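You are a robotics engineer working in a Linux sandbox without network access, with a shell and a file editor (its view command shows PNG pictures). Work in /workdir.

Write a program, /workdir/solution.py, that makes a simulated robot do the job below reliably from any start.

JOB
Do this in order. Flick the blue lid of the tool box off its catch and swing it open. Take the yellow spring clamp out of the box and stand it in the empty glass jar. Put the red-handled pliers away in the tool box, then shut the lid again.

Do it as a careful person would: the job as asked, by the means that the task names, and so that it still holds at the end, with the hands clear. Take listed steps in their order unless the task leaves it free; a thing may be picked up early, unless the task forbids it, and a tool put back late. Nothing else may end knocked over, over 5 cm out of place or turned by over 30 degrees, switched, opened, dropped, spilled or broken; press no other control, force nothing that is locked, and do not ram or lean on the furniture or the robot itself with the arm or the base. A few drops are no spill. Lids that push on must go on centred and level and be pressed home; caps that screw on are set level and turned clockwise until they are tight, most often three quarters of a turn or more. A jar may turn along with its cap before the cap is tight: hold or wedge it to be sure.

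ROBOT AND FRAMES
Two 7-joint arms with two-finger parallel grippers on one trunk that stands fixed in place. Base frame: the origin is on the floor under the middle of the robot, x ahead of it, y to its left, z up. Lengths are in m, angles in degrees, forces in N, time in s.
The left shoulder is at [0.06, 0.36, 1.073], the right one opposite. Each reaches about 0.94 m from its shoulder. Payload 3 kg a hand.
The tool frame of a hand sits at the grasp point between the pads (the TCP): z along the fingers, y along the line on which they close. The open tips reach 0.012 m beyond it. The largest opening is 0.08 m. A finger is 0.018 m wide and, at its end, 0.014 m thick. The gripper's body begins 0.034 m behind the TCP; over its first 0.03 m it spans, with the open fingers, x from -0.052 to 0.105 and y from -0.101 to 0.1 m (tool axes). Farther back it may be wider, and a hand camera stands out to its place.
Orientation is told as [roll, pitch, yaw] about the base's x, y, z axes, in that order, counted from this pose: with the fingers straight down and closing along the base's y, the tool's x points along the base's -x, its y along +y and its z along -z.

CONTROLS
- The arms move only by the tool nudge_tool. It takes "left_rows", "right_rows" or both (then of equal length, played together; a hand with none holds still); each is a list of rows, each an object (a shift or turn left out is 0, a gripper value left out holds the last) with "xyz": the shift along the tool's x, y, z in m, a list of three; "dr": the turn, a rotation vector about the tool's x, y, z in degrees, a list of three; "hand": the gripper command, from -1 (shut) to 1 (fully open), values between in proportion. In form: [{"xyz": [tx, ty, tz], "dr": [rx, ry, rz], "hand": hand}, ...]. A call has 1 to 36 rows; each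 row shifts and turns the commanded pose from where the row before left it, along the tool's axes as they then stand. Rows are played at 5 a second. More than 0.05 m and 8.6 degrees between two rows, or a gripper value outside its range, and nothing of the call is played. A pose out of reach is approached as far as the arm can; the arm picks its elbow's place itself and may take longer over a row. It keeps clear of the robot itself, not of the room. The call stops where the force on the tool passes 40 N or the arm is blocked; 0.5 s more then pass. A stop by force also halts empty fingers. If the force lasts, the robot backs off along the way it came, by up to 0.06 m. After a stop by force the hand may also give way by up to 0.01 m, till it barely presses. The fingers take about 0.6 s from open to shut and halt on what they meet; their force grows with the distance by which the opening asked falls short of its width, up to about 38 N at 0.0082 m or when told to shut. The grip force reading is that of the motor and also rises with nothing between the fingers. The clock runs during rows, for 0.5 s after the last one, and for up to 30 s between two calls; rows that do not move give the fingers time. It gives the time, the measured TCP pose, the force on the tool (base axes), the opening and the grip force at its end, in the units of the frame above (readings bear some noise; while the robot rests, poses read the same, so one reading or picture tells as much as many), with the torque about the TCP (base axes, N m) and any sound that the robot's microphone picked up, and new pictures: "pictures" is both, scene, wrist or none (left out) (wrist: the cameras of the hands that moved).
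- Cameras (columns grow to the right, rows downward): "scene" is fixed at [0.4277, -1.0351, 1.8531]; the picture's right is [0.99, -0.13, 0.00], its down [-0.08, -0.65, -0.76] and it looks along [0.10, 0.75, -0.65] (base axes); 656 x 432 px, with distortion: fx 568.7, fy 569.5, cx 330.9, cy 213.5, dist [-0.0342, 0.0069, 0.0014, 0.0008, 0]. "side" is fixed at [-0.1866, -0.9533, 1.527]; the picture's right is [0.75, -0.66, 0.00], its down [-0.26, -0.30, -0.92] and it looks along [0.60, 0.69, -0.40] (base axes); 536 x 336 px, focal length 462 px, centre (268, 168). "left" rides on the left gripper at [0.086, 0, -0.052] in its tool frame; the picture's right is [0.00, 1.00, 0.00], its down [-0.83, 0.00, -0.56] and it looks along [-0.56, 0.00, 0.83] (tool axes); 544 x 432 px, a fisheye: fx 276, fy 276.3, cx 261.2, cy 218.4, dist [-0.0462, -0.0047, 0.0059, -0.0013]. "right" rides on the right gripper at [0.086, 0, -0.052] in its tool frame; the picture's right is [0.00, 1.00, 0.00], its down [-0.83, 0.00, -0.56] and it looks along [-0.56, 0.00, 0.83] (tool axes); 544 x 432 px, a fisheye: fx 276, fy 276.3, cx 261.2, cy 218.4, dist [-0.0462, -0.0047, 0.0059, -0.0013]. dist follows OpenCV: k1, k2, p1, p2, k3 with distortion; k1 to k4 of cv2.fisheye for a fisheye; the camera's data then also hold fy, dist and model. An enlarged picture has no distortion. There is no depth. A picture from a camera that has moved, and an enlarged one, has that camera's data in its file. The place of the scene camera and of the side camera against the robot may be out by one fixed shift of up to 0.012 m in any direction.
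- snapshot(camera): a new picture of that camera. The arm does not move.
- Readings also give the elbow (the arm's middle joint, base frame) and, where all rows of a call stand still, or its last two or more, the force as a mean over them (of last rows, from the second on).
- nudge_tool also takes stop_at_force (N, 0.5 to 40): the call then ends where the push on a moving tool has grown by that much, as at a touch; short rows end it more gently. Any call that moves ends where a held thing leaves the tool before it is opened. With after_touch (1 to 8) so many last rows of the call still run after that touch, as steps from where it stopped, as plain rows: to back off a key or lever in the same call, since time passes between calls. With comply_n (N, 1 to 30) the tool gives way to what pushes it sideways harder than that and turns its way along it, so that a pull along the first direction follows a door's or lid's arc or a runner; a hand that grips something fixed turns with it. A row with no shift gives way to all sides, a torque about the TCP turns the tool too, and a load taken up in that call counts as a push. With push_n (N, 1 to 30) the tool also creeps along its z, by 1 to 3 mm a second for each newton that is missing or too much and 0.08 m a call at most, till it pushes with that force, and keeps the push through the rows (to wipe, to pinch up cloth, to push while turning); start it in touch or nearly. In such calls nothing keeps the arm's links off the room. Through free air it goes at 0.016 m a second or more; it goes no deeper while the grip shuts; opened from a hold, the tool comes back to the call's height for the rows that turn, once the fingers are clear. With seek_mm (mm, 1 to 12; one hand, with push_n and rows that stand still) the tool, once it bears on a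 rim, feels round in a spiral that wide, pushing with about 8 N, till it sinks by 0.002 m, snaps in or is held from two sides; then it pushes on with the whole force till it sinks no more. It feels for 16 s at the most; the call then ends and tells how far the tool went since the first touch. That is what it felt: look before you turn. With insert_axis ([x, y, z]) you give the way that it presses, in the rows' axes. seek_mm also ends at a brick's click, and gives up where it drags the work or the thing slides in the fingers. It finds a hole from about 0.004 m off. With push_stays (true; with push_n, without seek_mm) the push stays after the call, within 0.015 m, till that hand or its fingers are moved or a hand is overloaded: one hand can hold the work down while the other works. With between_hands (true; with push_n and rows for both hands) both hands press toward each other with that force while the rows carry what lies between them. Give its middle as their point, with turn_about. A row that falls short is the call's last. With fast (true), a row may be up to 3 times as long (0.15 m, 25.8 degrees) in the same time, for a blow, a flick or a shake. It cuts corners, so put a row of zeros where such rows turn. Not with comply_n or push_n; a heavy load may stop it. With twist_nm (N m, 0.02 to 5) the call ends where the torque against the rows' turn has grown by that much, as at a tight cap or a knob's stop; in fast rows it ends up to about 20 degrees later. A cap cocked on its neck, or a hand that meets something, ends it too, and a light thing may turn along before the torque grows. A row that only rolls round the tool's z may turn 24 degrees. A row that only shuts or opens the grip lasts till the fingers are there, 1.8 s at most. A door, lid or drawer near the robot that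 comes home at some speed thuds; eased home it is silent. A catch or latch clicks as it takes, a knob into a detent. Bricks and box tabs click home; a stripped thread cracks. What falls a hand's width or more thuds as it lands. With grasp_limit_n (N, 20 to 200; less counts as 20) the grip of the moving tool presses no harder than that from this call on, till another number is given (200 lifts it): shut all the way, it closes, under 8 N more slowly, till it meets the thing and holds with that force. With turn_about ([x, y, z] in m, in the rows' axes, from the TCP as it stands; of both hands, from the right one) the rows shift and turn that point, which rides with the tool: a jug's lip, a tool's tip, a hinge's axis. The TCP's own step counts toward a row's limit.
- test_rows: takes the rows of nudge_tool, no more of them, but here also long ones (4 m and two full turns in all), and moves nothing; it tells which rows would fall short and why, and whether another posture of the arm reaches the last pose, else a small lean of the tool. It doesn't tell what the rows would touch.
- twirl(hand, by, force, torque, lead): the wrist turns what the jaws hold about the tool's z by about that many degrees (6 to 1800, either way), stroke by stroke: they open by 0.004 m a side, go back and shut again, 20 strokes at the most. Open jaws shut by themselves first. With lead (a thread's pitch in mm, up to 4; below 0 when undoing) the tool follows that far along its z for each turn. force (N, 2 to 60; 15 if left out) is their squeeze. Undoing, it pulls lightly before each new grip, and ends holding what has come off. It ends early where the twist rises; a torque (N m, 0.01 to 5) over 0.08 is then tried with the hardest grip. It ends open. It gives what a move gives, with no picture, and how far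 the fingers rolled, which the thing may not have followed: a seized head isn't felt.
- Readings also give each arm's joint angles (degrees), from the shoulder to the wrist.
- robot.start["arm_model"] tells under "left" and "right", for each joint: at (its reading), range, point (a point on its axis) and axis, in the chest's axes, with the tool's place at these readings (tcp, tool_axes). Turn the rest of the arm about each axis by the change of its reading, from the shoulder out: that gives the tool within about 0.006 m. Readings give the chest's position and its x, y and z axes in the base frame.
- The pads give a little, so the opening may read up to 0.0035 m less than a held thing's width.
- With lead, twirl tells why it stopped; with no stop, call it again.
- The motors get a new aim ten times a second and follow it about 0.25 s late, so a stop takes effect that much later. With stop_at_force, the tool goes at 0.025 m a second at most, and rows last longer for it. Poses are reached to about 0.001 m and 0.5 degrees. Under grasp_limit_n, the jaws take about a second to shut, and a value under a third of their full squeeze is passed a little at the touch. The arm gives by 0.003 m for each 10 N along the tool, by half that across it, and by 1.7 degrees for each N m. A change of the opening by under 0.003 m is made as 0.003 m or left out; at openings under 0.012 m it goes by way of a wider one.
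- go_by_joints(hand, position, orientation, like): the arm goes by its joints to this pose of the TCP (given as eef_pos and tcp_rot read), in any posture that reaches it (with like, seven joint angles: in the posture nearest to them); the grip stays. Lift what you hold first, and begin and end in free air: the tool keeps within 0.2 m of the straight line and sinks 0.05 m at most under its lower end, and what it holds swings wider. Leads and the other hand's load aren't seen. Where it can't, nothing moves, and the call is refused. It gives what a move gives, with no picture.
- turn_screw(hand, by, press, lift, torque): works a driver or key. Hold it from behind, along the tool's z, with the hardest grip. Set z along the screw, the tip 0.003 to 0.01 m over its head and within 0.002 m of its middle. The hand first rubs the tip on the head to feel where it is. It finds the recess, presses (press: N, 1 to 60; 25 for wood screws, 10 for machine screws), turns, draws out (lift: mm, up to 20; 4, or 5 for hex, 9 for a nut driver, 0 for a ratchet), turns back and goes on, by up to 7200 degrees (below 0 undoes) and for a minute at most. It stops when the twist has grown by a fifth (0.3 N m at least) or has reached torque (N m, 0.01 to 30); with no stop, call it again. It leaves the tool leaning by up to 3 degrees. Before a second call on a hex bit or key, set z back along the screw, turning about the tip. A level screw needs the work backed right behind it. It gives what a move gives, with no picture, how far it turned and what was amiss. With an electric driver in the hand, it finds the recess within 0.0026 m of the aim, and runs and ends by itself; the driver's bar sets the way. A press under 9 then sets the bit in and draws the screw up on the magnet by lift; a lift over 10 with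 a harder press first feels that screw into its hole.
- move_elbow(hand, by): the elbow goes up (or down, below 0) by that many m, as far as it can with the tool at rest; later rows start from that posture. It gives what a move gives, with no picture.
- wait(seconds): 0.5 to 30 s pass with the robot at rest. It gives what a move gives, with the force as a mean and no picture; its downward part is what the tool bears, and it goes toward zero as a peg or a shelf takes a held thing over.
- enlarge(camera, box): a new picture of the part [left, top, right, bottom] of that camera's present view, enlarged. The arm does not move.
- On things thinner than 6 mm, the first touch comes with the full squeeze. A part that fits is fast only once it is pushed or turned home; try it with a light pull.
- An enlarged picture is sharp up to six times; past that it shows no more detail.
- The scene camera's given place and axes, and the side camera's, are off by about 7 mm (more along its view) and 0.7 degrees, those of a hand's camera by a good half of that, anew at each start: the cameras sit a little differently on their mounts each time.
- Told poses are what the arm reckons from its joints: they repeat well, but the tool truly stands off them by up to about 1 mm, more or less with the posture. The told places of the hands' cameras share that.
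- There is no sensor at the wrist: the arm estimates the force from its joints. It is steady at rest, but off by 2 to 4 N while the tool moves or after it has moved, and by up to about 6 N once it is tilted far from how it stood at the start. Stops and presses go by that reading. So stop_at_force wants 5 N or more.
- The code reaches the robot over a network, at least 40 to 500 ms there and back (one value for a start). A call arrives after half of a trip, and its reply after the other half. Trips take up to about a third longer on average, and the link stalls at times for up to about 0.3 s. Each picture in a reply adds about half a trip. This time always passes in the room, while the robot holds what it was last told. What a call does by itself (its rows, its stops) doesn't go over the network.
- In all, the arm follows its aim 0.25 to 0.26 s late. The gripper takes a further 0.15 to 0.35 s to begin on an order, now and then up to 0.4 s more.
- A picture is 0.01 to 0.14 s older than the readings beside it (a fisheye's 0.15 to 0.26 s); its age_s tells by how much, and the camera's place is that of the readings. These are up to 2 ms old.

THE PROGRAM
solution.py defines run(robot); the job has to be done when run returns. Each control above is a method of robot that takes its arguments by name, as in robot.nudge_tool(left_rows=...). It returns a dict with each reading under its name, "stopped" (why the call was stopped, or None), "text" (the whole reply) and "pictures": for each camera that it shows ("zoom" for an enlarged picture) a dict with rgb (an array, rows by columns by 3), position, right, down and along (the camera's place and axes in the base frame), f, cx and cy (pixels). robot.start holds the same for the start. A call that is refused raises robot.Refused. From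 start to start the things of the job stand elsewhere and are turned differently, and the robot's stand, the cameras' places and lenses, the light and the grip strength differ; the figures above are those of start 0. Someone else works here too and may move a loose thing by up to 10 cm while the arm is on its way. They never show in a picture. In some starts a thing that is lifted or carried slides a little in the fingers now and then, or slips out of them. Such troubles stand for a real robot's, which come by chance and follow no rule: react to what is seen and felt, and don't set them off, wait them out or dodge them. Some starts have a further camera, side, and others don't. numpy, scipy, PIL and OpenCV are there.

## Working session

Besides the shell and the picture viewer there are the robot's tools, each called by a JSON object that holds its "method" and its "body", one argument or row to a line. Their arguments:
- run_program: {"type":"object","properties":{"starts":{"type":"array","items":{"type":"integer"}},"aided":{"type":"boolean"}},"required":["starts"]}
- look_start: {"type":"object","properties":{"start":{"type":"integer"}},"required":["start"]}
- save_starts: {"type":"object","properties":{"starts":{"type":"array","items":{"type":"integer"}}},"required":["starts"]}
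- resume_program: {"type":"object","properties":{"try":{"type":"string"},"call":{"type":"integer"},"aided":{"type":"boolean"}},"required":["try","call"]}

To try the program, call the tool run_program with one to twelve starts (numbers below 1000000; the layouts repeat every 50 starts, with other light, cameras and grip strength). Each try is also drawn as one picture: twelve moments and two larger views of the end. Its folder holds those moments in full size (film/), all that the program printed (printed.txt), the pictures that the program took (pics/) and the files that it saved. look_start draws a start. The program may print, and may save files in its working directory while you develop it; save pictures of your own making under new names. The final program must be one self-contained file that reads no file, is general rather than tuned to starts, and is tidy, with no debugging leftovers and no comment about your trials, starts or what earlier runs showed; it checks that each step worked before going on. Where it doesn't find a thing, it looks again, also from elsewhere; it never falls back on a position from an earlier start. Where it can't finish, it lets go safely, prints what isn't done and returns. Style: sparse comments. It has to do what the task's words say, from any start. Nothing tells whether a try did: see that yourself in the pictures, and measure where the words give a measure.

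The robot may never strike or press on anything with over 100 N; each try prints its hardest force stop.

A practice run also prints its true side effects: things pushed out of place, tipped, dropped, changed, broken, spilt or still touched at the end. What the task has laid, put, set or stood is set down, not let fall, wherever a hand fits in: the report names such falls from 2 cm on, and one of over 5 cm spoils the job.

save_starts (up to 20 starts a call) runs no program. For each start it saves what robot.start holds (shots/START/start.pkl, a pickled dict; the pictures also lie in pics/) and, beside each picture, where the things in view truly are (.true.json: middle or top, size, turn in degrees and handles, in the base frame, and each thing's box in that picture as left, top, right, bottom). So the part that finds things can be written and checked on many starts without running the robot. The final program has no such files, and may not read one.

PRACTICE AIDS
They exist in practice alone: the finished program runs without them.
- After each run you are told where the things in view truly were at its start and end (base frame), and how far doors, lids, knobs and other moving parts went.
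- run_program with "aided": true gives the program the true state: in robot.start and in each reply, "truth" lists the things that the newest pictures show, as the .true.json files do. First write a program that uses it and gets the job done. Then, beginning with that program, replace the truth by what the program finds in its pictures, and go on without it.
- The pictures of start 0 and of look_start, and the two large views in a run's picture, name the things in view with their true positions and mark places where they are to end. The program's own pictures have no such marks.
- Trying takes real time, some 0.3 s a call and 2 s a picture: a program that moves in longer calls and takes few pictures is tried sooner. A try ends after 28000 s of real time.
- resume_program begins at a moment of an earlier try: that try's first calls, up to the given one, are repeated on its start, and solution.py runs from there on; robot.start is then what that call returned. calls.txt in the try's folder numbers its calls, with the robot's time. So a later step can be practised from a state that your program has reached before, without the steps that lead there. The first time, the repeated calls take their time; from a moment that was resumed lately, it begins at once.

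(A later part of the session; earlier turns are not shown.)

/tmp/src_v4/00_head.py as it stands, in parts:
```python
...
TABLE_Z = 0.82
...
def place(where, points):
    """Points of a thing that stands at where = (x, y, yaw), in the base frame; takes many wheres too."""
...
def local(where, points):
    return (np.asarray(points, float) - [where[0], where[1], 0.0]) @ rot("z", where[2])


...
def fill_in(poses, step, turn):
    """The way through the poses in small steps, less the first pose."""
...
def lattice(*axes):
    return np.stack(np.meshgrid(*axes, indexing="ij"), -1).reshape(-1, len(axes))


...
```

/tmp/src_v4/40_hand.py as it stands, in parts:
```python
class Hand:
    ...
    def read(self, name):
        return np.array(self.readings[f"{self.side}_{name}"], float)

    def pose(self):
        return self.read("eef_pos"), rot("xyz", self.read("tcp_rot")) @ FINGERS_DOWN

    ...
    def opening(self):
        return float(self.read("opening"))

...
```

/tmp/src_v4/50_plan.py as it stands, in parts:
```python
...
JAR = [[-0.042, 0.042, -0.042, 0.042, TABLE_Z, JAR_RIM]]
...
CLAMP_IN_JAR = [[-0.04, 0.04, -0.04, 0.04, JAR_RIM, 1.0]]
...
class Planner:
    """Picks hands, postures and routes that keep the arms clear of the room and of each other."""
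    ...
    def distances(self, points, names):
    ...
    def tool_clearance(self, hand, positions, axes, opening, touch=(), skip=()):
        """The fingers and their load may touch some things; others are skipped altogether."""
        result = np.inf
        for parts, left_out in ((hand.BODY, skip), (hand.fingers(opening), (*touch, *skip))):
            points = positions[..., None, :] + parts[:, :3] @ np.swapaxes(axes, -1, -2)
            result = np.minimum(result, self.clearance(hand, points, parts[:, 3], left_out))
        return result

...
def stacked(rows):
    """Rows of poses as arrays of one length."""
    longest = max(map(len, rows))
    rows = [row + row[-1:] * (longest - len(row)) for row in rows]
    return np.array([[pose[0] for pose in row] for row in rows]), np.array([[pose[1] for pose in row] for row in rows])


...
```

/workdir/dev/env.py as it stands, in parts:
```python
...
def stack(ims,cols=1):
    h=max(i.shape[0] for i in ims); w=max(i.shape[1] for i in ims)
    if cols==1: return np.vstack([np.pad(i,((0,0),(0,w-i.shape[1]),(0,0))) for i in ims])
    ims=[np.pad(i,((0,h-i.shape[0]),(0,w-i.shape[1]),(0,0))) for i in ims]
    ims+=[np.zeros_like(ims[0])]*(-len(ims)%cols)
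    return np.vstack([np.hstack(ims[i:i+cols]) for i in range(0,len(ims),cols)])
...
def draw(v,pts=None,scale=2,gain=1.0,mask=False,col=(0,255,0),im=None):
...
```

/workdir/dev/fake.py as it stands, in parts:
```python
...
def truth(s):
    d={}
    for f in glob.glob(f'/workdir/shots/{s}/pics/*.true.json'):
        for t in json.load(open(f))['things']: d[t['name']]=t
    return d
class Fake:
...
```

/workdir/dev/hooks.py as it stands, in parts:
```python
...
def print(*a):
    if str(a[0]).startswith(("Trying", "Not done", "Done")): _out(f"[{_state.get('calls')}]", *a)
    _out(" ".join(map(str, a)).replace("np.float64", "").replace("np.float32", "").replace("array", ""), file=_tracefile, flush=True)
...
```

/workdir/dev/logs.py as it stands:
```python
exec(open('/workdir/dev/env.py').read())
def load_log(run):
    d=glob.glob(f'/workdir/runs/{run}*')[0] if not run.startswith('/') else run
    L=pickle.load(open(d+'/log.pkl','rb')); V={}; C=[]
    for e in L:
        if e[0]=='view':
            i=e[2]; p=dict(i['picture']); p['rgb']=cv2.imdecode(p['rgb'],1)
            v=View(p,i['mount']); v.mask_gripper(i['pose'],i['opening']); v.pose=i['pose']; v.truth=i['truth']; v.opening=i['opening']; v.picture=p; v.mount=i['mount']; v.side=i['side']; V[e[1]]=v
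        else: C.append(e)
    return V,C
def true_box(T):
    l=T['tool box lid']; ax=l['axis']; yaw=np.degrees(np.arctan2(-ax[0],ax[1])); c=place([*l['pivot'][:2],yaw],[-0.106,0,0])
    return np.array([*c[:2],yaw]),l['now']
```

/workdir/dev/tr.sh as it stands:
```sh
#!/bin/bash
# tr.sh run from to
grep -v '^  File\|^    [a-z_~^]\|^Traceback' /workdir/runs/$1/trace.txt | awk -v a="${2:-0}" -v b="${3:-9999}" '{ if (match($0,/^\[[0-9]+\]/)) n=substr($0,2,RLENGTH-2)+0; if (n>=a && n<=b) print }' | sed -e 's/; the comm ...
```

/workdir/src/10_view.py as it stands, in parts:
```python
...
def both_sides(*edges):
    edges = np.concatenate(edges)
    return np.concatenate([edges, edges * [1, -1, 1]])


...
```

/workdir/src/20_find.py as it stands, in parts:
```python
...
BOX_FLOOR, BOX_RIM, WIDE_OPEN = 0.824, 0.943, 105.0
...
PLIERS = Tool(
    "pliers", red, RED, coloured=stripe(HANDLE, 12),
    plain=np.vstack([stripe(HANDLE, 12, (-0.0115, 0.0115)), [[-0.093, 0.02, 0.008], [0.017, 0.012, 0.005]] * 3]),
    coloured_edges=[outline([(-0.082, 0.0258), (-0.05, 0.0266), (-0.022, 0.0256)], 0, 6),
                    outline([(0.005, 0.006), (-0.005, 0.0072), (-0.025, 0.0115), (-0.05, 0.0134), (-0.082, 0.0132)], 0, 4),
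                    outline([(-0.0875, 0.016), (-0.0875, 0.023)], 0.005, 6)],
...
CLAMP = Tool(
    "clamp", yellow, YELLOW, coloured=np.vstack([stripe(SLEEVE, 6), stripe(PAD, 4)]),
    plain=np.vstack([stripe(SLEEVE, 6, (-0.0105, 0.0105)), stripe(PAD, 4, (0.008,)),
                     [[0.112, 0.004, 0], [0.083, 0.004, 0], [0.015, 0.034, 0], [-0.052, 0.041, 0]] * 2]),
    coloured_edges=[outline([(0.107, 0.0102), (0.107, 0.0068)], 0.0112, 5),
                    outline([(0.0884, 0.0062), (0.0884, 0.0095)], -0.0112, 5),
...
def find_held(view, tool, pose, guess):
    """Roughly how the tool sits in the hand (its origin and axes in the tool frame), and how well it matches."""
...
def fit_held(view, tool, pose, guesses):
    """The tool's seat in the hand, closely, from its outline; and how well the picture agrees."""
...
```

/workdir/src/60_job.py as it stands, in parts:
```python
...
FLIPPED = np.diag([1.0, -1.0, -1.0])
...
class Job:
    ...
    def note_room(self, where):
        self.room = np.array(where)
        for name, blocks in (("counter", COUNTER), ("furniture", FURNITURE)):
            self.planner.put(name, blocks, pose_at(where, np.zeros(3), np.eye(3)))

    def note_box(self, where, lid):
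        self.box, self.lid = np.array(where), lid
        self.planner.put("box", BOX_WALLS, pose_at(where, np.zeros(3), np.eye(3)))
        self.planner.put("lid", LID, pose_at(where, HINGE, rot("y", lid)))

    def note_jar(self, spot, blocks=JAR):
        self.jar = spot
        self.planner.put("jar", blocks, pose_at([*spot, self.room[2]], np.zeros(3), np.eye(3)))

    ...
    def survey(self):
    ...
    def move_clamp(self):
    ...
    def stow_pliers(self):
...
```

```bash
cd /workdir; W=190 dev/tr.sh 032_start19 36 82 | grep -v 'travel\|find_held'; cat > /tmp/a.py <<'E'
exec(open('/workdir/dev/logs.py').read())
V,C=load_log('032_start19'); ims=[]
for e0,e1 in zip(C,C[1:]):
    if e0[0]=='find_held' and e1[0]=='fit_clamp' and e1[3][1]<0.66 and len(ims)<6 and e0[1]>10:
        v=V[e0[1]]; r,m=find_held(v,CLAMP,v.pose,e0[2][2]); s,m=fit_held(v,CLAMP,v.pose,(r,e0[2][2]))
        E=both_sides(*CLAMP.coloured_edges,*CLAMP.grey_edges)[:,0]
        im=draw(v,v.pose[0]+(s[0]+E@s[1].T)@v.pose[1].T,scale=1); o=e1[3][0]
        im=draw(v,v.pose[0]+(o[0]+E@o[1].T)@v.pose[1].T,scale=1,col=(0,0,255),im=im); ims.append(im)
        print(e0[1],s[0],Rotation.from_matrix(s[1]@FLIPPED).as_euler('YZX',degrees=True),o[0],Rotation.from_matrix(o[1]@FLIPPED).as_euler('YZX',degrees=True),v.truth.get('spring clamp',{}).get('tilt'))
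cv2.imwrite('/tmp/a.png',stack(ims,3))
E
python /tmp/a.py
```

```text
[36] nudge right t=66.8 [0.7412, -0.0014, 0.8399] [0.1, 0.2, 0.1] F [-0.4, -0.8, 1.8] op 0.0799 0.1 q [56, 72, -54, 60, 54, 71, 8]
[37] nudge right t=68.0 [0.7483, -0.0004, 0.84] [0.1, 0.2, 0.1] F [-1.0, -0.4, 1.9] op 0.0799 0.0 q [55, 73, -54, 57, 54, 72, 9]
[38] nudge right t=74.8 [0.7483, -0.0007, 0.8396] [0.1, 0.2, 0.1] F [-1.2, -0.8, 1.7] op 0.0724 10.0 q [55, 73, -54, 57, 54, 72, 9] stopped in row 4 (right hand): the held thing left the too
[39] nudge right t=75.9 [0.7483, -0.0006, 0.8396] [0.1, 0.2, 0.1] F [-1.1, -0.7, 1.7] op 0.0646 10.8 q [55, 73, -54, 57, 54, 72, 9] stopped in row 2 (right hand): the held thing left the too
[40] nudge right t=79.1 [0.7479, -0.0007, 0.9794] [0.2, -0.1, 0.1] F [-1.4, -1.1, 1.4] op 0.0675 9.3 q [54, 64, -59, 53, 50, 84, 11]
[41] look right lid: [0.892, 0.0, 1.038] now=104.4; clamp: [0.745, -0.022, 0.94] yaw=-172.0 tilt=64 foot=[0.865, 1.014]
 > fit_clamp 10 [] (([-0.0092, 0.0001, 0.0119]), ([-64.051 , -0.8539, -0.0134]), (0.6363636363636364))
[42] nudge right t=81.9 [0.7463, -0.0014, 1.0797] [0.0, -0.2, 0.0] F [-0.7, -0.4, 0.1] op 0.0675 9.6 q [41, 64, -54, 27, 47, 99, 19]
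== aim_at_jar
[43] nudge right t=85.6 [0.6836, -0.2767, 1.1] [0.1, -25.3, -30.4] F [0.5, -0.3, 1.2] op 0.0675 9.6 q [89, 46, -92, 114, 42, 50, 13]
[44] nudge right t=86.4 [0.6867, -0.2765, 1.0996] [0.1, -25.3, -29.9] F [-0.3, 0.1, 1.7] op 0.0675 10.1 q [88, 45, -91, 113, 42, 50, 13]
[45] look right clamp: [0.689, -0.303, 1.062] yaw=-127.0 tilt=90 foot=[0.986, 1.139]
 > fit_clamp 11 [] (([-0.0119, 0.0002, 0.0141]), ([-63.5129, -0.4691, -0.0054]), (0.8571428571428571))
 > find_jar 11 [] (([ 0.6277, -0.3852]), (0.08030444099789574))
[46] nudge right t=89.0 [0.6134, -0.3772, 1.0716] [0.6, -26.5, -29.7] F [0.0, -0.8, 2.7] op 0.0675 9.2 q [98, 41, -102, 133, 46, 39, -1]
[47] look right clamp: [0.617, -0.403, 1.035] yaw=-105.0 tilt=91 foot=[0.958, 1.112]
 > fit_clamp 12 [] (([-0.0045, -0. , 0.0097]), ([-75.499 , -0.24 , -0.1589]), (0.6363636363636364))
 > find_jar 12 [] (([ 0.6264, -0.3857]), (0.07470720154898507))
 > jar_has_moved 12 [] False
[48] nudge right t=90.5 [0.6222, -0.3811, 1.058] [0.4, -14.4, -30.0] F [0.4, -0.5, 1.3] op 0.0677 9.6 q [89, 36, -97, 125, 40, 52, 1]
[49] nudge right t=92.0 [0.6226, -0.382, 1.0395] [0.4, -14.5, -30.0] F [0.8, -0.5, 1.5] op 0.0677 9.3 q [87, 36, -94, 126, 41, 49, 1]
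[50] look right clamp: [0.618, -0.404, 1.0] yaw=164.0 tilt=79 foot=[0.923, 1.078]
 > fit_clamp 13 [] (([-0.0106, -0.0004, 0.0127]), ([-64.1955, 0.0725, -0.1088]), (0.7878787878787878))
 > find_jar 13 [] (([ 0.6264, -0.3852]), (0.06434252716246106))
 > jar_has_moved 13 [] False
[51] nudge right t=93.5 [0.6223, -0.3817, 1.0899] [0.3, -14.5, -30.0] F [0.0, -0.1, 0.1] op 0.0677 9.5 q [91, 36, -101, 123, 38, 56, 2]
[52] nudge right t=95.6 [0.6604, -0.2641, 1.0997] [0.1, -25.1, -14.9] F [-0.6, -2.3, 1.2] op 0.0677 9.2 q [97, 38, -95, 120, 42, 45, -2]
[53] look right clamp: [0.669, -0.289, 1.062] yaw=-119.0 tilt=89 foot=[0.985, 1.139]
 > fit_clamp 14 [] (([-0.0118, 0. , 0.0148]), ([-63.0973, -0.2786, -0.1102]), (0.7894736842105263))
 > find_jar 14 [] (([ 0.6267, -0.3842]), (0.08207428455352783))
[54] nudge right t=98.1 [0.6112, -0.3795, 1.0723] [0.2, -27.0, -14.9] F [-0.2, -0.8, 0.2] op 0.0677 10.5 q [103, 33, -106, 135, 46, 34, -18]
[55] look right clamp: [0.621, -0.405, 1.036] yaw=-84.0 tilt=91 foot=[0.959, 1.113]
 > fit_clamp 15 [] (([-0.0063, -0.0002, 0.0107]), ([-72.3025, -0.3803, -0.1822]), (0.6515151515151515))
 > find_jar 15 [] (([ 0.6264, -0.3864]), (0.07352097829182942))
 > jar_has_moved 15 [] False
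[56] nudge right t=99.6 [0.6186, -0.3822, 1.0582] [0.5, -17.7, -15.1] F [0.1, 0.0, 1.1] op 0.0677 9.4 q [94, 30, -100, 129, 40, 44, -14]
[57] nudge right t=101.1 [0.6188, -0.3814, 1.0401] [0.6, -17.8, -15.1] F [0.5, -0.6, 1.0] op 0.0677 9.7 q [92, 30, -97, 130, 41, 42, -14]
[58] look right clamp: [0.623, -0.404, 1.001] yaw=-177.0 tilt=82 foot=[0.923, 1.078]
 > fit_clamp 16 [] (([-0.0112, -0. , 0.0136]), ([-63.3963, -0.3097, -0.1254]), (0.7348484848484849))
 > find_jar 16 [] (([ 0.6259, -0.3857]), (0.06556441670372373))
 > jar_has_moved 16 [] False
[59] nudge right t=102.6 [0.6186, -0.3813, 1.0894] [0.5, -17.7, -15.1] F [1.0, -0.6, -0.2] op 0.0677 9.6 q [97, 31, -105, 127, 38, 49, -13]
[60] nudge right t=104.9 [0.5964, -0.5045, 1.0994] [0.1, -25.0, -14.7] F [1.7, 1.2, 1.7] op 0.0677 9.3 q [95, 26, -113, 132, 41, 39, -29]
[61] look right clamp: [0.604, -0.53, 1.062] yaw=-122.0 tilt=89 foot=[0.985, 1.139]
 > fit_clamp 17 [] (([-0.0051, -0.0007, 0.0093]), ([-72.5757, -0.4404, -0.1946]), (0.6212121212121212))
 > find_jar 17 [] (([ 0.6262, -0.3877]), (0.07950944559914726))
[62] nudge right t=107.4 [0.6197, -0.3853, 1.0715] [0.5, -17.8, -15.1] F [0.9, -0.3, 1.9] op 0.0677 9.2 q [94, 31, -102, 128, 40, 46, -14]
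[63] look right clamp: [0.624, -0.408, 1.033] yaw=-178.0 tilt=82 foot=[0.955, 1.11]
 > fit_clamp 18 [] (([-0.007 , 0.0004, 0.0015]), ([-75.0142, -0.3297, -0.1995]), (0.6))
 > find_jar 18 [] (([ 0.6262, -0.3852]), (0.06367527870904832))
 > jar_has_moved 18 [] False
[64] nudge right t=108.7 [0.6208, -0.3857, 1.0495] [0.4, -15.2, -15.0] F [1.4, -0.1, 1.5] op 0.0677 9.5 q [90, 30, -97, 128, 39, 46, -14]
[65] nudge right t=110.2 [0.6201, -0.3864, 1.0316] [0.4, -15.1, -15.0] F [1.1, -1.0, 1.3] op 0.0677 9.5 q [88, 29, -94, 129, 40, 44, -14]
[66] look right clamp: [0.622, -0.409, 0.992] yaw=179.0 tilt=79 foot=[0.915, 1.07]
 > fit_clamp 19 [] (([-0.0066, -0.0002, 0.0049]), ([-74.6409, -0.2882, -0.2448]), (0.5725190839694656))
 > find_jar 19 [] (([ 0.6262, -0.3857]), (0.0630851700192406))
 > jar_has_moved 19 [] False
== stand_clamp
[67] nudge right t=114.2 [0.6204, -0.385, 0.9699] [0.4, -15.2, -15.0] F [1.4, 0.5, 1.5] op 0.0677 9.6 q [78, 29, -80, 131, 44, 36, -17]
[68] nudge right t=115.7 [0.6207, -0.3854, 0.9703] [0.2, -15.4, -14.9] F [0.8, -0.5, 2.6] op 0.0533 19.6 q [78, 29, -80, 131, 44, 35, -17]
[69] nudge right t=117.4 [0.6211, -0.3852, 0.9494] [0.1, -15.4, -14.9] F [0.9, -0.9, 2.4] op 0.0533 20.3 q [74, 29, -75, 132, 46, 33, -18]
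[70] nudge right t=119.7 [0.621, -0.3847, 0.9497] [0.1, -15.4, -14.9] F [0.4, -0.6, 2.8] op 0.0799 0.0 q [74, 29, -75, 132, 46, 33, -18]
[71] nudge right t=121.2 [0.6207, -0.3851, 0.9674] [0.1, -15.4, -14.9] F [1.9, -0.3, 2.4] op 0.0799 0.1 q [78, 28, -79, 131, 44, 35, -17]
[72] nudge right t=123.2 [0.6208, -0.3853, 0.9675] [0.1, -15.3, -14.9] F [1.4, -0.1, 2.9] op 0.0553 19.8 q [77, 28, -79, 131, 44, 35, -17]
[73] nudge right t=124.6 [0.6212, -0.3858, 0.9629] [-0.1, -15.3, -14.8] F [0.5, -0.6, 2.5] op 0.0553 20.0 q [76, 28, -78, 131, 44, 34, -17] stopped in row 4 (right hand): the force on the to
[74] nudge right t=127.3 [0.6206, -0.3847, 0.9627] [0.3, -15.6, -15.0] F [0.9, -0.4, 2.0] op 0.0797 0.0 q [76, 28, -78, 132, 44, 34, -17]
[75] nudge right t=128.7 [0.5648, -0.3706, 0.9633] [0.8, -15.5, -15.6] F [1.0, -1.5, 1.7] op 0.0797 0.0 q [96, 26, -94, 142, 44, 31, -16]
[76] look right clamp: [0.622, -0.407, 0.905] yaw=-115.0 tilt=89 foot=[0.827, 0.982]
 > standing_match 20 [] 0.61980295
[77] nudge right t=131.5 [0.5639, -0.3709, 1.0845] [0.7, -15.5, -15.5] F [0.1, -2.0, 2.5] op 0.0797 0.0 q [110, 36, -116, 135, 40, 52, -14]
== stow_pliers
== locate
[78] nudge right t=134.6 [0.4173, -0.4015, 1.329] [0.5, -0.4, -0.1] F [-0.1, -0.5, 1.6] op 0.0797 0.1 q [118, 41, -148, 110, 21, 106, -30]
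[79] nudge right t=135.4 [0.4205, -0.3993, 1.3301] [-0.3, 0.1, -0.1] F [-0.4, -0.6, 1.4] op 0.0797 0.0 q [118, 40, -148, 109, 21, 106, -30]
[80] go_by left t=138.2 [0.4268, 0.3353, 1.3336] [2.1, -0.4, 1.9] F [0.1, -0.4, 0.0] op 0.0799 0.1 q [-10, -30, 10, 109, 3, 100, 1]
[81] go_by left t=140.1 [0.5119, 0.2715, 1.3142] [-1.4, -1.6, -43.1] F [-0.8, 0.0, 0.5] op 0.0799 0.0 q [-20, -17, 24, 99, 9, 96, -39]
[82] go_by left t=142.1 [0.67, 0.3799, 1.1195] [-0.2, 0.2, 0.2] F [0.1, -0.5, 0.3] op 0.0799 0.0 q [8, 10, -11, 99, 2, 72, -3]
12 [-0.0114 -0.0001  0.0132] [-63.6751  -0.2691  -0.0067] [-0.0045 -0.      0.0097] [-75.499   -0.24    -0.1589] 91
15 [-0.0123 -0.0003  0.0146] [-63.0319  -0.2904  -0.0176] [-0.0063 -0.0002  0.0107] [-72.3025  -0.3803  -0.1822] 91
17 [-0.0116 -0.0008  0.0142] [-62.9647  -0.3572  -0.0503] [-0.0051 -0.0007  0.0093] [-72.5757  -0.4404  -0.1946] 89
18 [-0.0108  0.0004  0.0131] [-63.7684  -0.1757  -0.1249] [-0.007   0.0004  0.0015] [-75.0142  -0.3297  -0.1995] 82
19 [-0.0104 -0.0001  0.0124] [-64.6775  -0.2006  -0.0543] [-0.0066 -0.0002  0.0049] [-74.6409  -0.2882  -0.2448] 79
```

View /tmp/a.png

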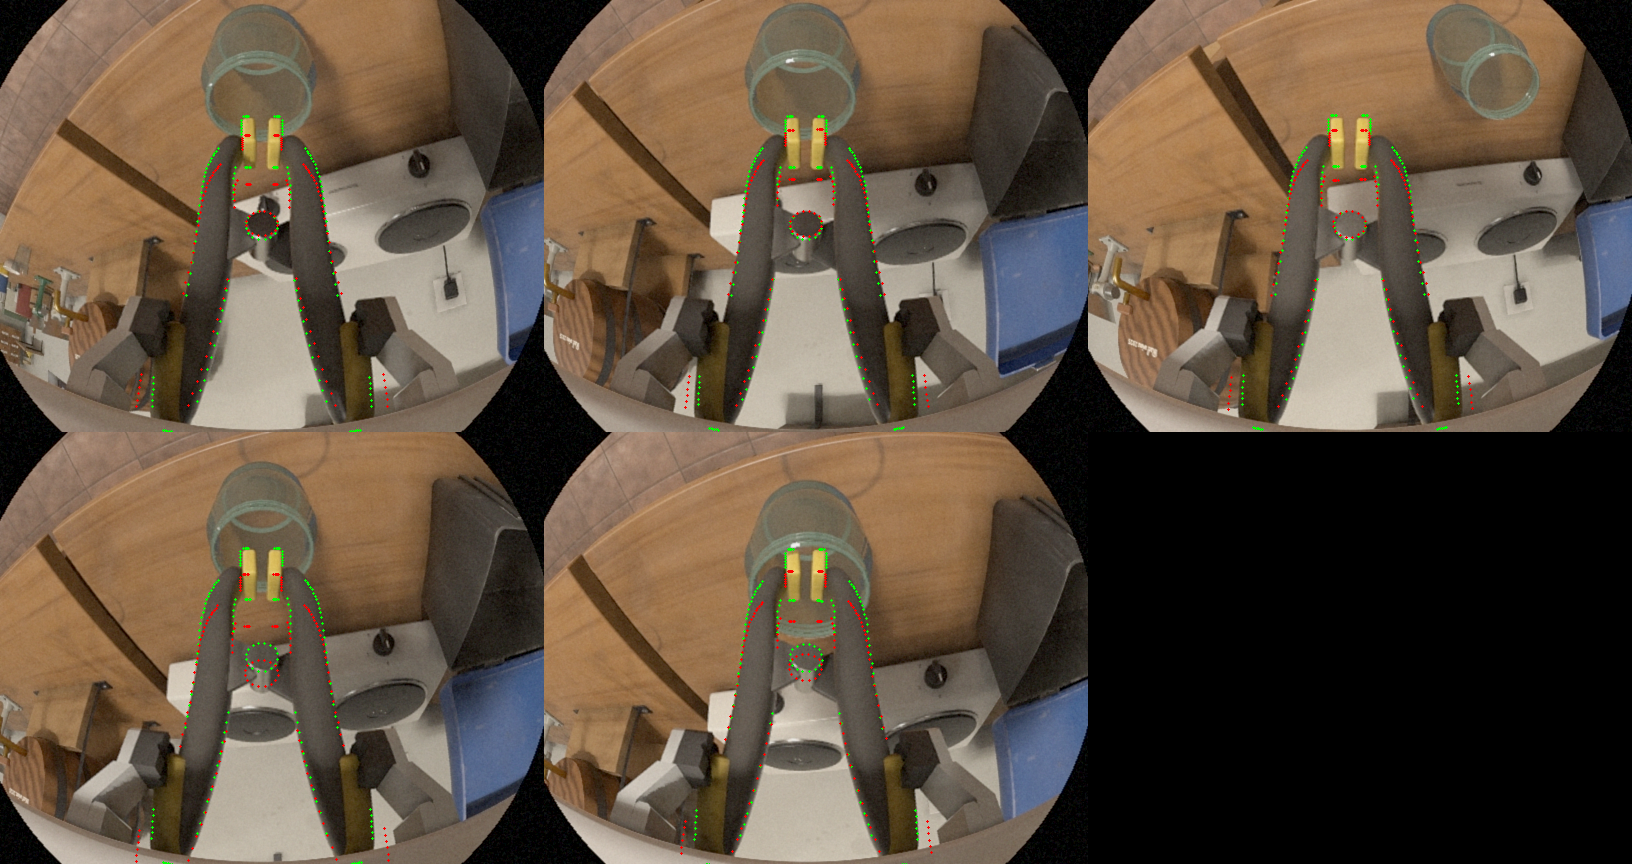

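```bash
cd /workdir; cat > dev/fuzz.py <<'E'
__name__='x'
exec(open('/workdir/dev/fake.py').read())
def outline_pts(tool): return lattice(np.linspace(-0.088,0.085,8) if tool is PLIERS else np.linspace(-0.046,0.108,8),[-0.026,0,0.026] if tool is PLIERS else [-0.042,0,0.042],[0.83])
def fuzz(seed,kind):
    global R
    rng=np.random.default_rng(seed); n=int(rng.integers(50))
    R=Fake(n,False); R.notes=[]; t=time.time(); job=Job(R); R.step='survey'; job.survey()
    job.note_room(R.box); job.note_box(R.box,105.0); job.home=job.box
    tool=PLIERS if kind in('pl','front') else CLAMP
    for _ in range(10000):
        if kind=='pl': l=[rng.uniform(-0.17,0.12),rng.uniform(0.2,0.32) if rng.random()<0.7 else rng.uniform(0.32,0.62),rng.uniform(0,360)]
        elif kind=='front': l=[rng.uniform(-0.18,-0.12),rng.uniform(-0.1,0.25),rng.uniform(0,360)]
        elif kind=='in': l=[rng.uniform(-0.06,0.06),rng.uniform(-0.14,0.14),180+rng.uniform(-45,45)]
        else: l=[rng.uniform(-0.17,0.1),rng.uniform(-0.6,-0.2),rng.uniform(0,360)]
        w=np.array([*place(R.box,[l[0],l[1],0])[:2],R.box[2]+l[2]]); P=place(w,outline_pts(tool)); L=local(R.box,P)
        inside=(np.abs(L[:,:2])<[0.11,0.2]).all(1)
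        if job.planner.distances(P,('box','furniture','jar')).min()>0.002 and (inside.all() if kind=='in' else not inside.any()): break
    if tool is PLIERS: R.pl=w; job.note_jar(job.jar,JAR+CLAMP_IN_JAR)
    else: R.cl=w
    floor=BOX_FLOOR if kind=='in' else TABLE_Z
    job.locate=lambda tool,hand=None:((R.pl if tool is PLIERS else R.cl),floor)
    try:
        if tool is PLIERS:
            R.step='stow_pliers'; job.stow_pliers()
        else:
            R.step='move_clamp'; job.move_clamp()
        res='ok'
    except Trouble as e: res=f'FAIL {e}'
    print(kind,seed,n,np.round(l,3),res,' '.join(R.notes),round(time.time()-t),'s',flush=True)
for seed in range(int(sys.argv[2]),int(sys.argv[3])): fuzz(seed,sys.argv[1])
E
export OMP_NUM_THREADS=1 OPENBLAS_NUM_THREADS=1; (timeout 550 python dev/fuzz.py pl 0 30 > /tmp/f1.txt 2>&1 &  timeout 550 python dev/fuzz.py in 0 30 > /tmp/f2.txt 2>&1; wait); cut -c1-200 /tmp/f1.txt /tmp/f2.txt
```

```text
pl 0 42 [  0.095   0.288 195.705] ok l (p lean 0 cost 0.0) DRAG l (p lean 0 cost 1.0) 4 s
pl 1 23 [ -0.047   0.443 197.854] ok l (p lean 0 cost 1.0) 2 s
pl 2 41 [ -0.083   0.348 216.036] ok l (p lean 0 cost 0.0) 2 s
pl 3 40 [-0.101  0.495 33.886] ok l (p lean 20 cost 4.2) 2 s
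pl 4 36 [ -0.022   0.344 218.648] ok l (p lean 0 cost 1.0) 2 s
pl 5 33 [ -0.091   0.339 244.505] ok l (p lean 0 cost 0.0) 3 s
pl 6 22 [ -0.07    0.245 355.48 ] ok l (p lean 12 cost 1.5) DRAG l (p lean 0 cost 0.0) 4 s
pl 7 47 [  0.083   0.299 286.945] ok l (p lean 5 cost 0.8) 3 s
pl 8 35 [-0.114  0.447 92.131] ok l (p lean 0 cost 0.0) 2 s
pl 9 21 [ -0.087   0.293 257.787] ok l (p lean 0 cost 0.0) 2 s
pl 10 38 [ -0.11    0.365 184.61 ] ok l (p lean 0 cost 1.0) 2 s
pl 11 6 [ -0.09    0.295 241.33 ] ok l (p lean 0 cost 0.0) 2 s
pl 12 30 [ -0.095   0.254 168.533] FAIL no arm can get there without touching something r (p lean 20 cost 5.0) 3 s
pl 13 44 [ 0.116  0.298 29.667] FAIL no arm can get there without touching something  1 s
pl 14 7 [ -0.065   0.578 230.874] ok l (p lean 44 cost 8.2) STAGE l (p lean 0 cost 0.0) 4 s
pl 15 46 [ -0.128   0.424 164.523] ok l (p lean 0 cost 1.0) 2 s
pl 16 26 [-0.164  0.576 15.95 ] FAIL no arm can get there without touching something  1 s
pl 17 37 [-0.123  0.244 77.379] ok l (p lean 15 cost 2.5) STAGE l (p lean 0 cost 0.0) 4 s
pl 18 44 [ -0.006   0.269 171.13 ] ok l (p lean 0 cost 0.0) DRAG l (p lean 0 cost 0.0) 4 s
pl 19 29 [-0.042  0.31  17.264] ok l (p lean 0 cost 0.0) 2 s
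pl 20 44 [ -0.149   0.318 249.864] ok l (p lean 0 cost 0.0) 2 s
pl 21 15 [  0.006   0.347 227.057] ok l (p lean 0 cost 1.0) 2 s
pl 22 38 [ -0.112   0.278 165.361] ok l (p lean 10 cost 2.7) STAGE l (p lean 0 cost 1.0) 4 s
pl 23 1 [ -0.038   0.247 194.507] ok l (p lean 12 cost 1.5) DRAG l (p lean 0 cost 0.0) 4 s
pl 24 19 [ -0.052   0.261 203.117] ok l (p lean 12 cost 1.5) DRAG l (p lean 0 cost 0.0) 4 s
pl 25 25 [-0.17   0.244  0.729] ok r (p lean 10 cost 1.7) 3 s
pl 26 43 [ 0.076  0.309 86.523] ok r (p lean 5 cost 0.8) 2 s
pl 27 0 [ -0.092   0.455 232.944] ok l (p lean 0 cost 0.0) 2 s
pl 28 33 [ 0.087  0.33  18.072] ok l (p lean 0 cost 0.0) 3 s
pl 29 46 [-0.164  0.246  8.443] ok r (p lean 10 cost 1.7) 2 s
in 0 42 [  0.038   0.116 189.597] ok r l (c lean 12 cost 1.5) DRAG (c lean 0 cost 0.0) 4 s
in 1 23 [  0.03    0.011 164.676] ok r (c lean 5 cost 0.8) 2 s
   SHORT move_clamp right [ 0.759  -0.0014  1.0467] [29. 61. -7. 27.  6. 92. 25.]
   SHORT move_clamp right [ 0.759  -0.0014  1.0633] [29. 56. -5. 33.  4. 91. 25.]
   SHORT move_clamp right [ 0.759  -0.0014  1.08  ] [28. 56. -4. 31.  3. 93. 25.]
   SHORT move_clamp right [0.7676 0.0032 1.0828] [28. 56. -2. 31.  2. 93. 25.]
   SHORT move_clamp right [0.7757 0.0075 1.0855] [28. 56. -2. 31.  1. 93. 25.]
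in 2 41 [  0.017  -0.026 181.492] FAIL the right arm fell short of its aim r r (c lean 0 cost 0.0) DRAG (c lean 0 cost 0.0) 3 s
   SHORT move_clamp right [0.7123 0.0021 1.046 ] [ 26.  60.   9.  27.  -7. 103.   6.]
   SHORT move_clamp right [0.7123 0.0021 1.063 ] [ 26.  55.   7.  33.  -5. 101.   6.]
   SHORT move_clamp right [0.7123 0.0021 1.08  ] [ 27.  55.   6.  31.  -4. 104.   5.]
   SHORT move_clamp right [0.7219 0.0071 1.0833] [ 27.  55.   4.  31.  -3. 103.   5.]
   SHORT move_clamp right [0.7308 0.0116 1.0864] [ 28.  55.   4.  31.  -2. 103.   5.]
in 3 40 [  0.01   -0.008 204.595] FAIL the right arm fell short of its aim r (c lean 10 cost 1.7) 1 s
in 4 36 [  0.02   -0.103 179.808] FAIL no arm can get there without touching something r 1 s
in 5 33 [  0.001  -0.074 136.308] ok r (c lean 0 cost 0.0) 2 s
   SHORT move_clamp right [0.7484 0.0581 1.0465] [31. 59.  4. 31. -7. 85. 34.]
   SHORT move_clamp right [0.7484 0.0581 1.0632] [31. 57.  3. 32. -5. 86. 33.]
   SHORT move_clamp right [0.7484 0.0581 1.08  ] [32. 56.  1. 32. -4. 88. 33.]
   SHORT move_clamp right [0.7589 0.0646 1.0834] [32. 56.  0. 32. -3. 87. 33.]
   SHORT move_clamp right [0.769  0.0704 1.0867] [32. 56. -1. 32. -2. 87. 33.]
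in 6 22 [  0.037   0.104 179.25 ] FAIL the right arm fell short of its aim r l (c lean 0 cost 0.0) DRAG (c lean 5 cost 0.8) 3 s
in 7 47 [  0.039   0.083 177.114] ok r (c lean 5 cost 0.8) 2 s
in 8 35 [  0.03   -0.053 175.491] ok r (c lean 0 cost 0.0) 2 s
in 9 21 [  0.026   0.116 212.435] ok r r (c lean 12 cost 1.5) DRAG (c lean 10 cost 1.7) 3 s
in 10 38 [  0.039  -0.045 186.818] ok r (c lean 10 cost 1.7) 2 s
in 11 6 [ -0.      0.028 137.582] ok r (c lean 5 cost 0.8) 2 s
in 12 30 [  0.034   0.116 200.598] ok r r (c lean 12 cost 1.5) DRAG (c lean 5 cost 0.8) 3 s
in 13 44 [  0.03    0.068 184.641] ok r (c lean 0 cost 0.0) 2 s
in 14 7 [  0.026  -0.009 186.521] ok r (c lean 0 cost 0.0) 2 s
in 15 46 [  0.034   0.096 184.96 ] ok r r (c lean 12 cost 1.5) DRAG (c lean 0 cost 0.0) 3 s
in 16 26 [  0.007  -0.026 147.485] ok r (c lean 5 cost 0.8) 2 s
   SHORT move_clamp right [0.7591 0.0042 1.0467] [29. 59. -4. 31.  4. 90. 25.]
   SHORT move_clamp right [0.7591 0.0042 1.0633] [29. 57. -3. 32.  3. 91. 26.]
   SHORT move_clamp right [0.7591 0.0042 1.08  ] [28. 55. -2. 32.  2. 92. 26.]
   SHORT move_clamp right [0.7701 0.0101 1.0836] [28. 55. -2. 32.  2. 92. 26.]
   SHORT move_clamp right [0.7804 0.0156 1.087 ] [28. 55. -1. 32.  1. 92. 26.]
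in 17 37 [  0.019   0.045 181.315] FAIL the right arm fell short of its aim r r (c lean 0 cost 0.0) DRAG (c lean 0 cost 0.0) 3 s
in 18 44 [  0.026  -0.061 142.445] ok r (c lean 15 cost 2.5) 2 s
in 19 29 [  0.005  -0.053 217.471] ok r (c lean 5 cost 0.8) 2 s
in 20 44 [  0.023  -0.051 223.814] ok r (c lean 15 cost 2.5) 2 s
in 21 15 [  0.006  -0.032 153.269] ok r (c lean 10 cost 1.7) 2 s
in 22 38 [  0.04   -0.126 184.981] FAIL no arm can get there without touching something r 1 s
in 23 1 [  0.005   0.098 219.513] ok r (c lean 0 cost 0.8) 2 s
   SHORT move_clamp right [0.7377 0.0195 1.08  ] [26. 58. 10. 27. -9. 95. -3.]
in 24 19 [  0.008   0.02  213.67 ] ok r (c lean 0 cost 0.0) 2 s
in 25 25 [  0.032   0.117 166.844] FAIL no arm can get there without touching something r 1 s
in 26 43 [  0.038   0.014 192.088] ok r (c lean 10 cost 1.7) 2 s
in 27 0 [  0.03   -0.065 206.048] ok r (c lean 10 cost 1.7) 2 s
in 28 33 [  0.028  -0.006 161.442] ok r (c lean 5 cost 0.8) 2 s
in 29 46 [  0.029   0.013 193.88 ] ok r (c lean 0 cost 0.0) 2 s
```

```bash
cd /workdir; cat > /tmp/dbg.py <<'E'
src=open('/workdir/dev/fuzz.py').read().split('for seed in range')[0]
exec(src)
_r=Planner.rank
def r(self,ways,hands,opening=None,touch=(),skip=(),margin=0.0):
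    try: return _r(self,ways,hands,opening,touch,skip,margin)
    except OutOfReach:
        positions, axes = stacked([way.poses[:1] + fill_in(way.poses, 0.05, 15) for way in ways])
        for hand in hands:
            room = self.tool_clearance(hand, positions, axes, hand.opening() if opening is None else opening,(*touch, "counter"), skip).min(1)
            k=np.argsort(-room)[:3]
            print('  OOR',sys._getframe(2).f_code.co_name,sys._getframe(3).f_code.co_name,len(ways),hand.side,'tool ok',(room>margin).sum(),'best room',room[k],'box',R.box)
            k=k[0]
            for name in self.things:
                others=[n for n in self.things if n!=name]+['other arm']
                c=self.tool_clearance(hand, positions[k], axes[k], hand.opening() if opening is None else opening,(*touch, "counter"), others).min()
                if c<0.01: print('     ',name,round(c,4))
        raise
Planner.rank=r
for a in sys.argv[1:]:
    k,s=a.split(':'); fuzz(int(s),k)
E
python /tmp/dbg.py in:2 in:17 in:4 in:22 in:25 pl:12 pl:13 pl:16 2>&1 | grep -v SHORT | cut -c1-200
```

```text
  OOR reach hover 30 right tool ok 2 best room [ 0.0055  0.0035 -0.0009] box [ 0.73  0.   -0.  ]
      box 0.0055
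in 2 41 [  0.017  -0.026 181.492] FAIL the right arm fell short of its aim r r (c lean 0 cost 0.0) DRAG (c lean 0 cost 0.0) 3 s
  OOR reach hover 30 right tool ok 3 best room [0.0072 0.0019 0.0008] box [ 0.73  0.   -0.  ]
      box 0.0072
in 17 37 [  0.019   0.045 181.315] FAIL the right arm fell short of its aim r r (c lean 0 cost 0.0) DRAG (c lean 0 cost 0.0) 3 s
  OOR reach hover 30 right tool ok 0 best room [-0.0166 -0.0166 -0.0166] box [ 0.68  0.   -0.  ]
      box -0.0166
  OOR reach hover 240 right tool ok 2 best room [ 0.0013  0.0013 -0.0006] box [ 0.68  0.   -0.  ]
      box 0.003
      lid 0.0013
  OOR reach hover 240 left tool ok 2 best room [ 0.0013  0.0013 -0.0006] box [ 0.68  0.   -0.  ]
      box 0.003
      lid 0.0013
in 4 36 [  0.02   -0.103 179.808] FAIL no arm can get there without touching something r 2 s
  OOR reach hover 30 right tool ok 0 best room [-0.0268 -0.0274 -0.0274] box [ 0.73  0.   -0.  ]
      counter -0.0171
      box -0.0268
  OOR reach hover 240 right tool ok 0 best room [-0.0047 -0.0047 -0.0113] box [ 0.73  0.   -0.  ]
      furniture 0.0054
      box -0.0047
      lid 0.0058
  OOR reach hover 240 left tool ok 0 best room [-0.0047 -0.0047 -0.0113] box [ 0.73  0.   -0.  ]
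      furniture 0.0054
      box -0.0047
      lid 0.0058
in 22 38 [  0.04   -0.126 184.981] FAIL no arm can get there without touching something r 1 s
  OOR reach hover 30 right tool ok 0 best room [-0.0254 -0.0266 -0.0279] box [ 0.68  0.   -0.  ]
      furniture -0.0077
      box -0.0254
      lid -0.021
  OOR reach hover 240 right tool ok 0 best room [-0.0044 -0.0044 -0.0067] box [ 0.68  0.   -0.  ]
      box -0.0044
  OOR reach hover 240 left tool ok 0 best room [-0.0044 -0.0044 -0.0067] box [ 0.68  0.   -0.  ]
      box -0.0044
in 25 25 [  0.032   0.117 166.844] FAIL no arm can get there without touching something r 1 s
  OOR reach aim_at_box 180 right tool ok 0 best room [0.0025 0.0025 0.0025] box [ 0.63  0.   -0.  ]
      box 0.0025
  OOR reach lay_on_counter 240 right tool ok 238 best room [0.0459 0.0459 0.0459] box [ 0.63  0.   -0.  ]
pl 12 30 [ -0.095   0.254 168.533] FAIL no arm can get there without touching something r (p lean 20 cost 5.0) 3 s
  OOR reach hover 132 right tool ok 0 best room [-0.0054 -0.007  -0.0079] box [ 0.63  0.05 -0.  ]
      furniture -0.0054
      box -0.0008
      lid -0.005
  OOR reach hover 132 left tool ok 0 best room [-0.0054 -0.007  -0.0079] box [ 0.63  0.05 -0.  ]
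      furniture -0.0054
      box -0.0008
      lid -0.005
  OOR reach hover 240 right tool ok 3 best room [0.0043 0.0005 0.0004] box [ 0.63  0.05 -0.  ]
      furniture 0.0043
  OOR reach hover 240 left tool ok 3 best room [0.0043 0.0005 0.0004] box [ 0.63  0.05 -0.  ]
      furniture 0.0043
pl 13 44 [ 0.116  0.298 29.667] FAIL no arm can get there without touching something  1 s
  OOR reach hover 132 right tool ok 3 best room [0.0319 0.011  0.0008] box [ 0.63  0.05 -0.  ]
  OOR reach hover 132 left tool ok 3 best room [0.0319 0.011  0.0008] box [ 0.63  0.05 -0.  ]
  OOR reach hover 240 right tool ok 0 best room [-0.0088 -0.0088 -0.015 ] box [ 0.63  0.05 -0.  ]
      furniture -0.0088
  OOR reach hover 240 left tool ok 0 best room [-0.0088 -0.0088 -0.015 ] box [ 0.63  0.05 -0.  ]
      furniture -0.0088
pl 16 26 [-0.164  0.576 15.95 ] FAIL no arm can get there without touching something  1 s
```

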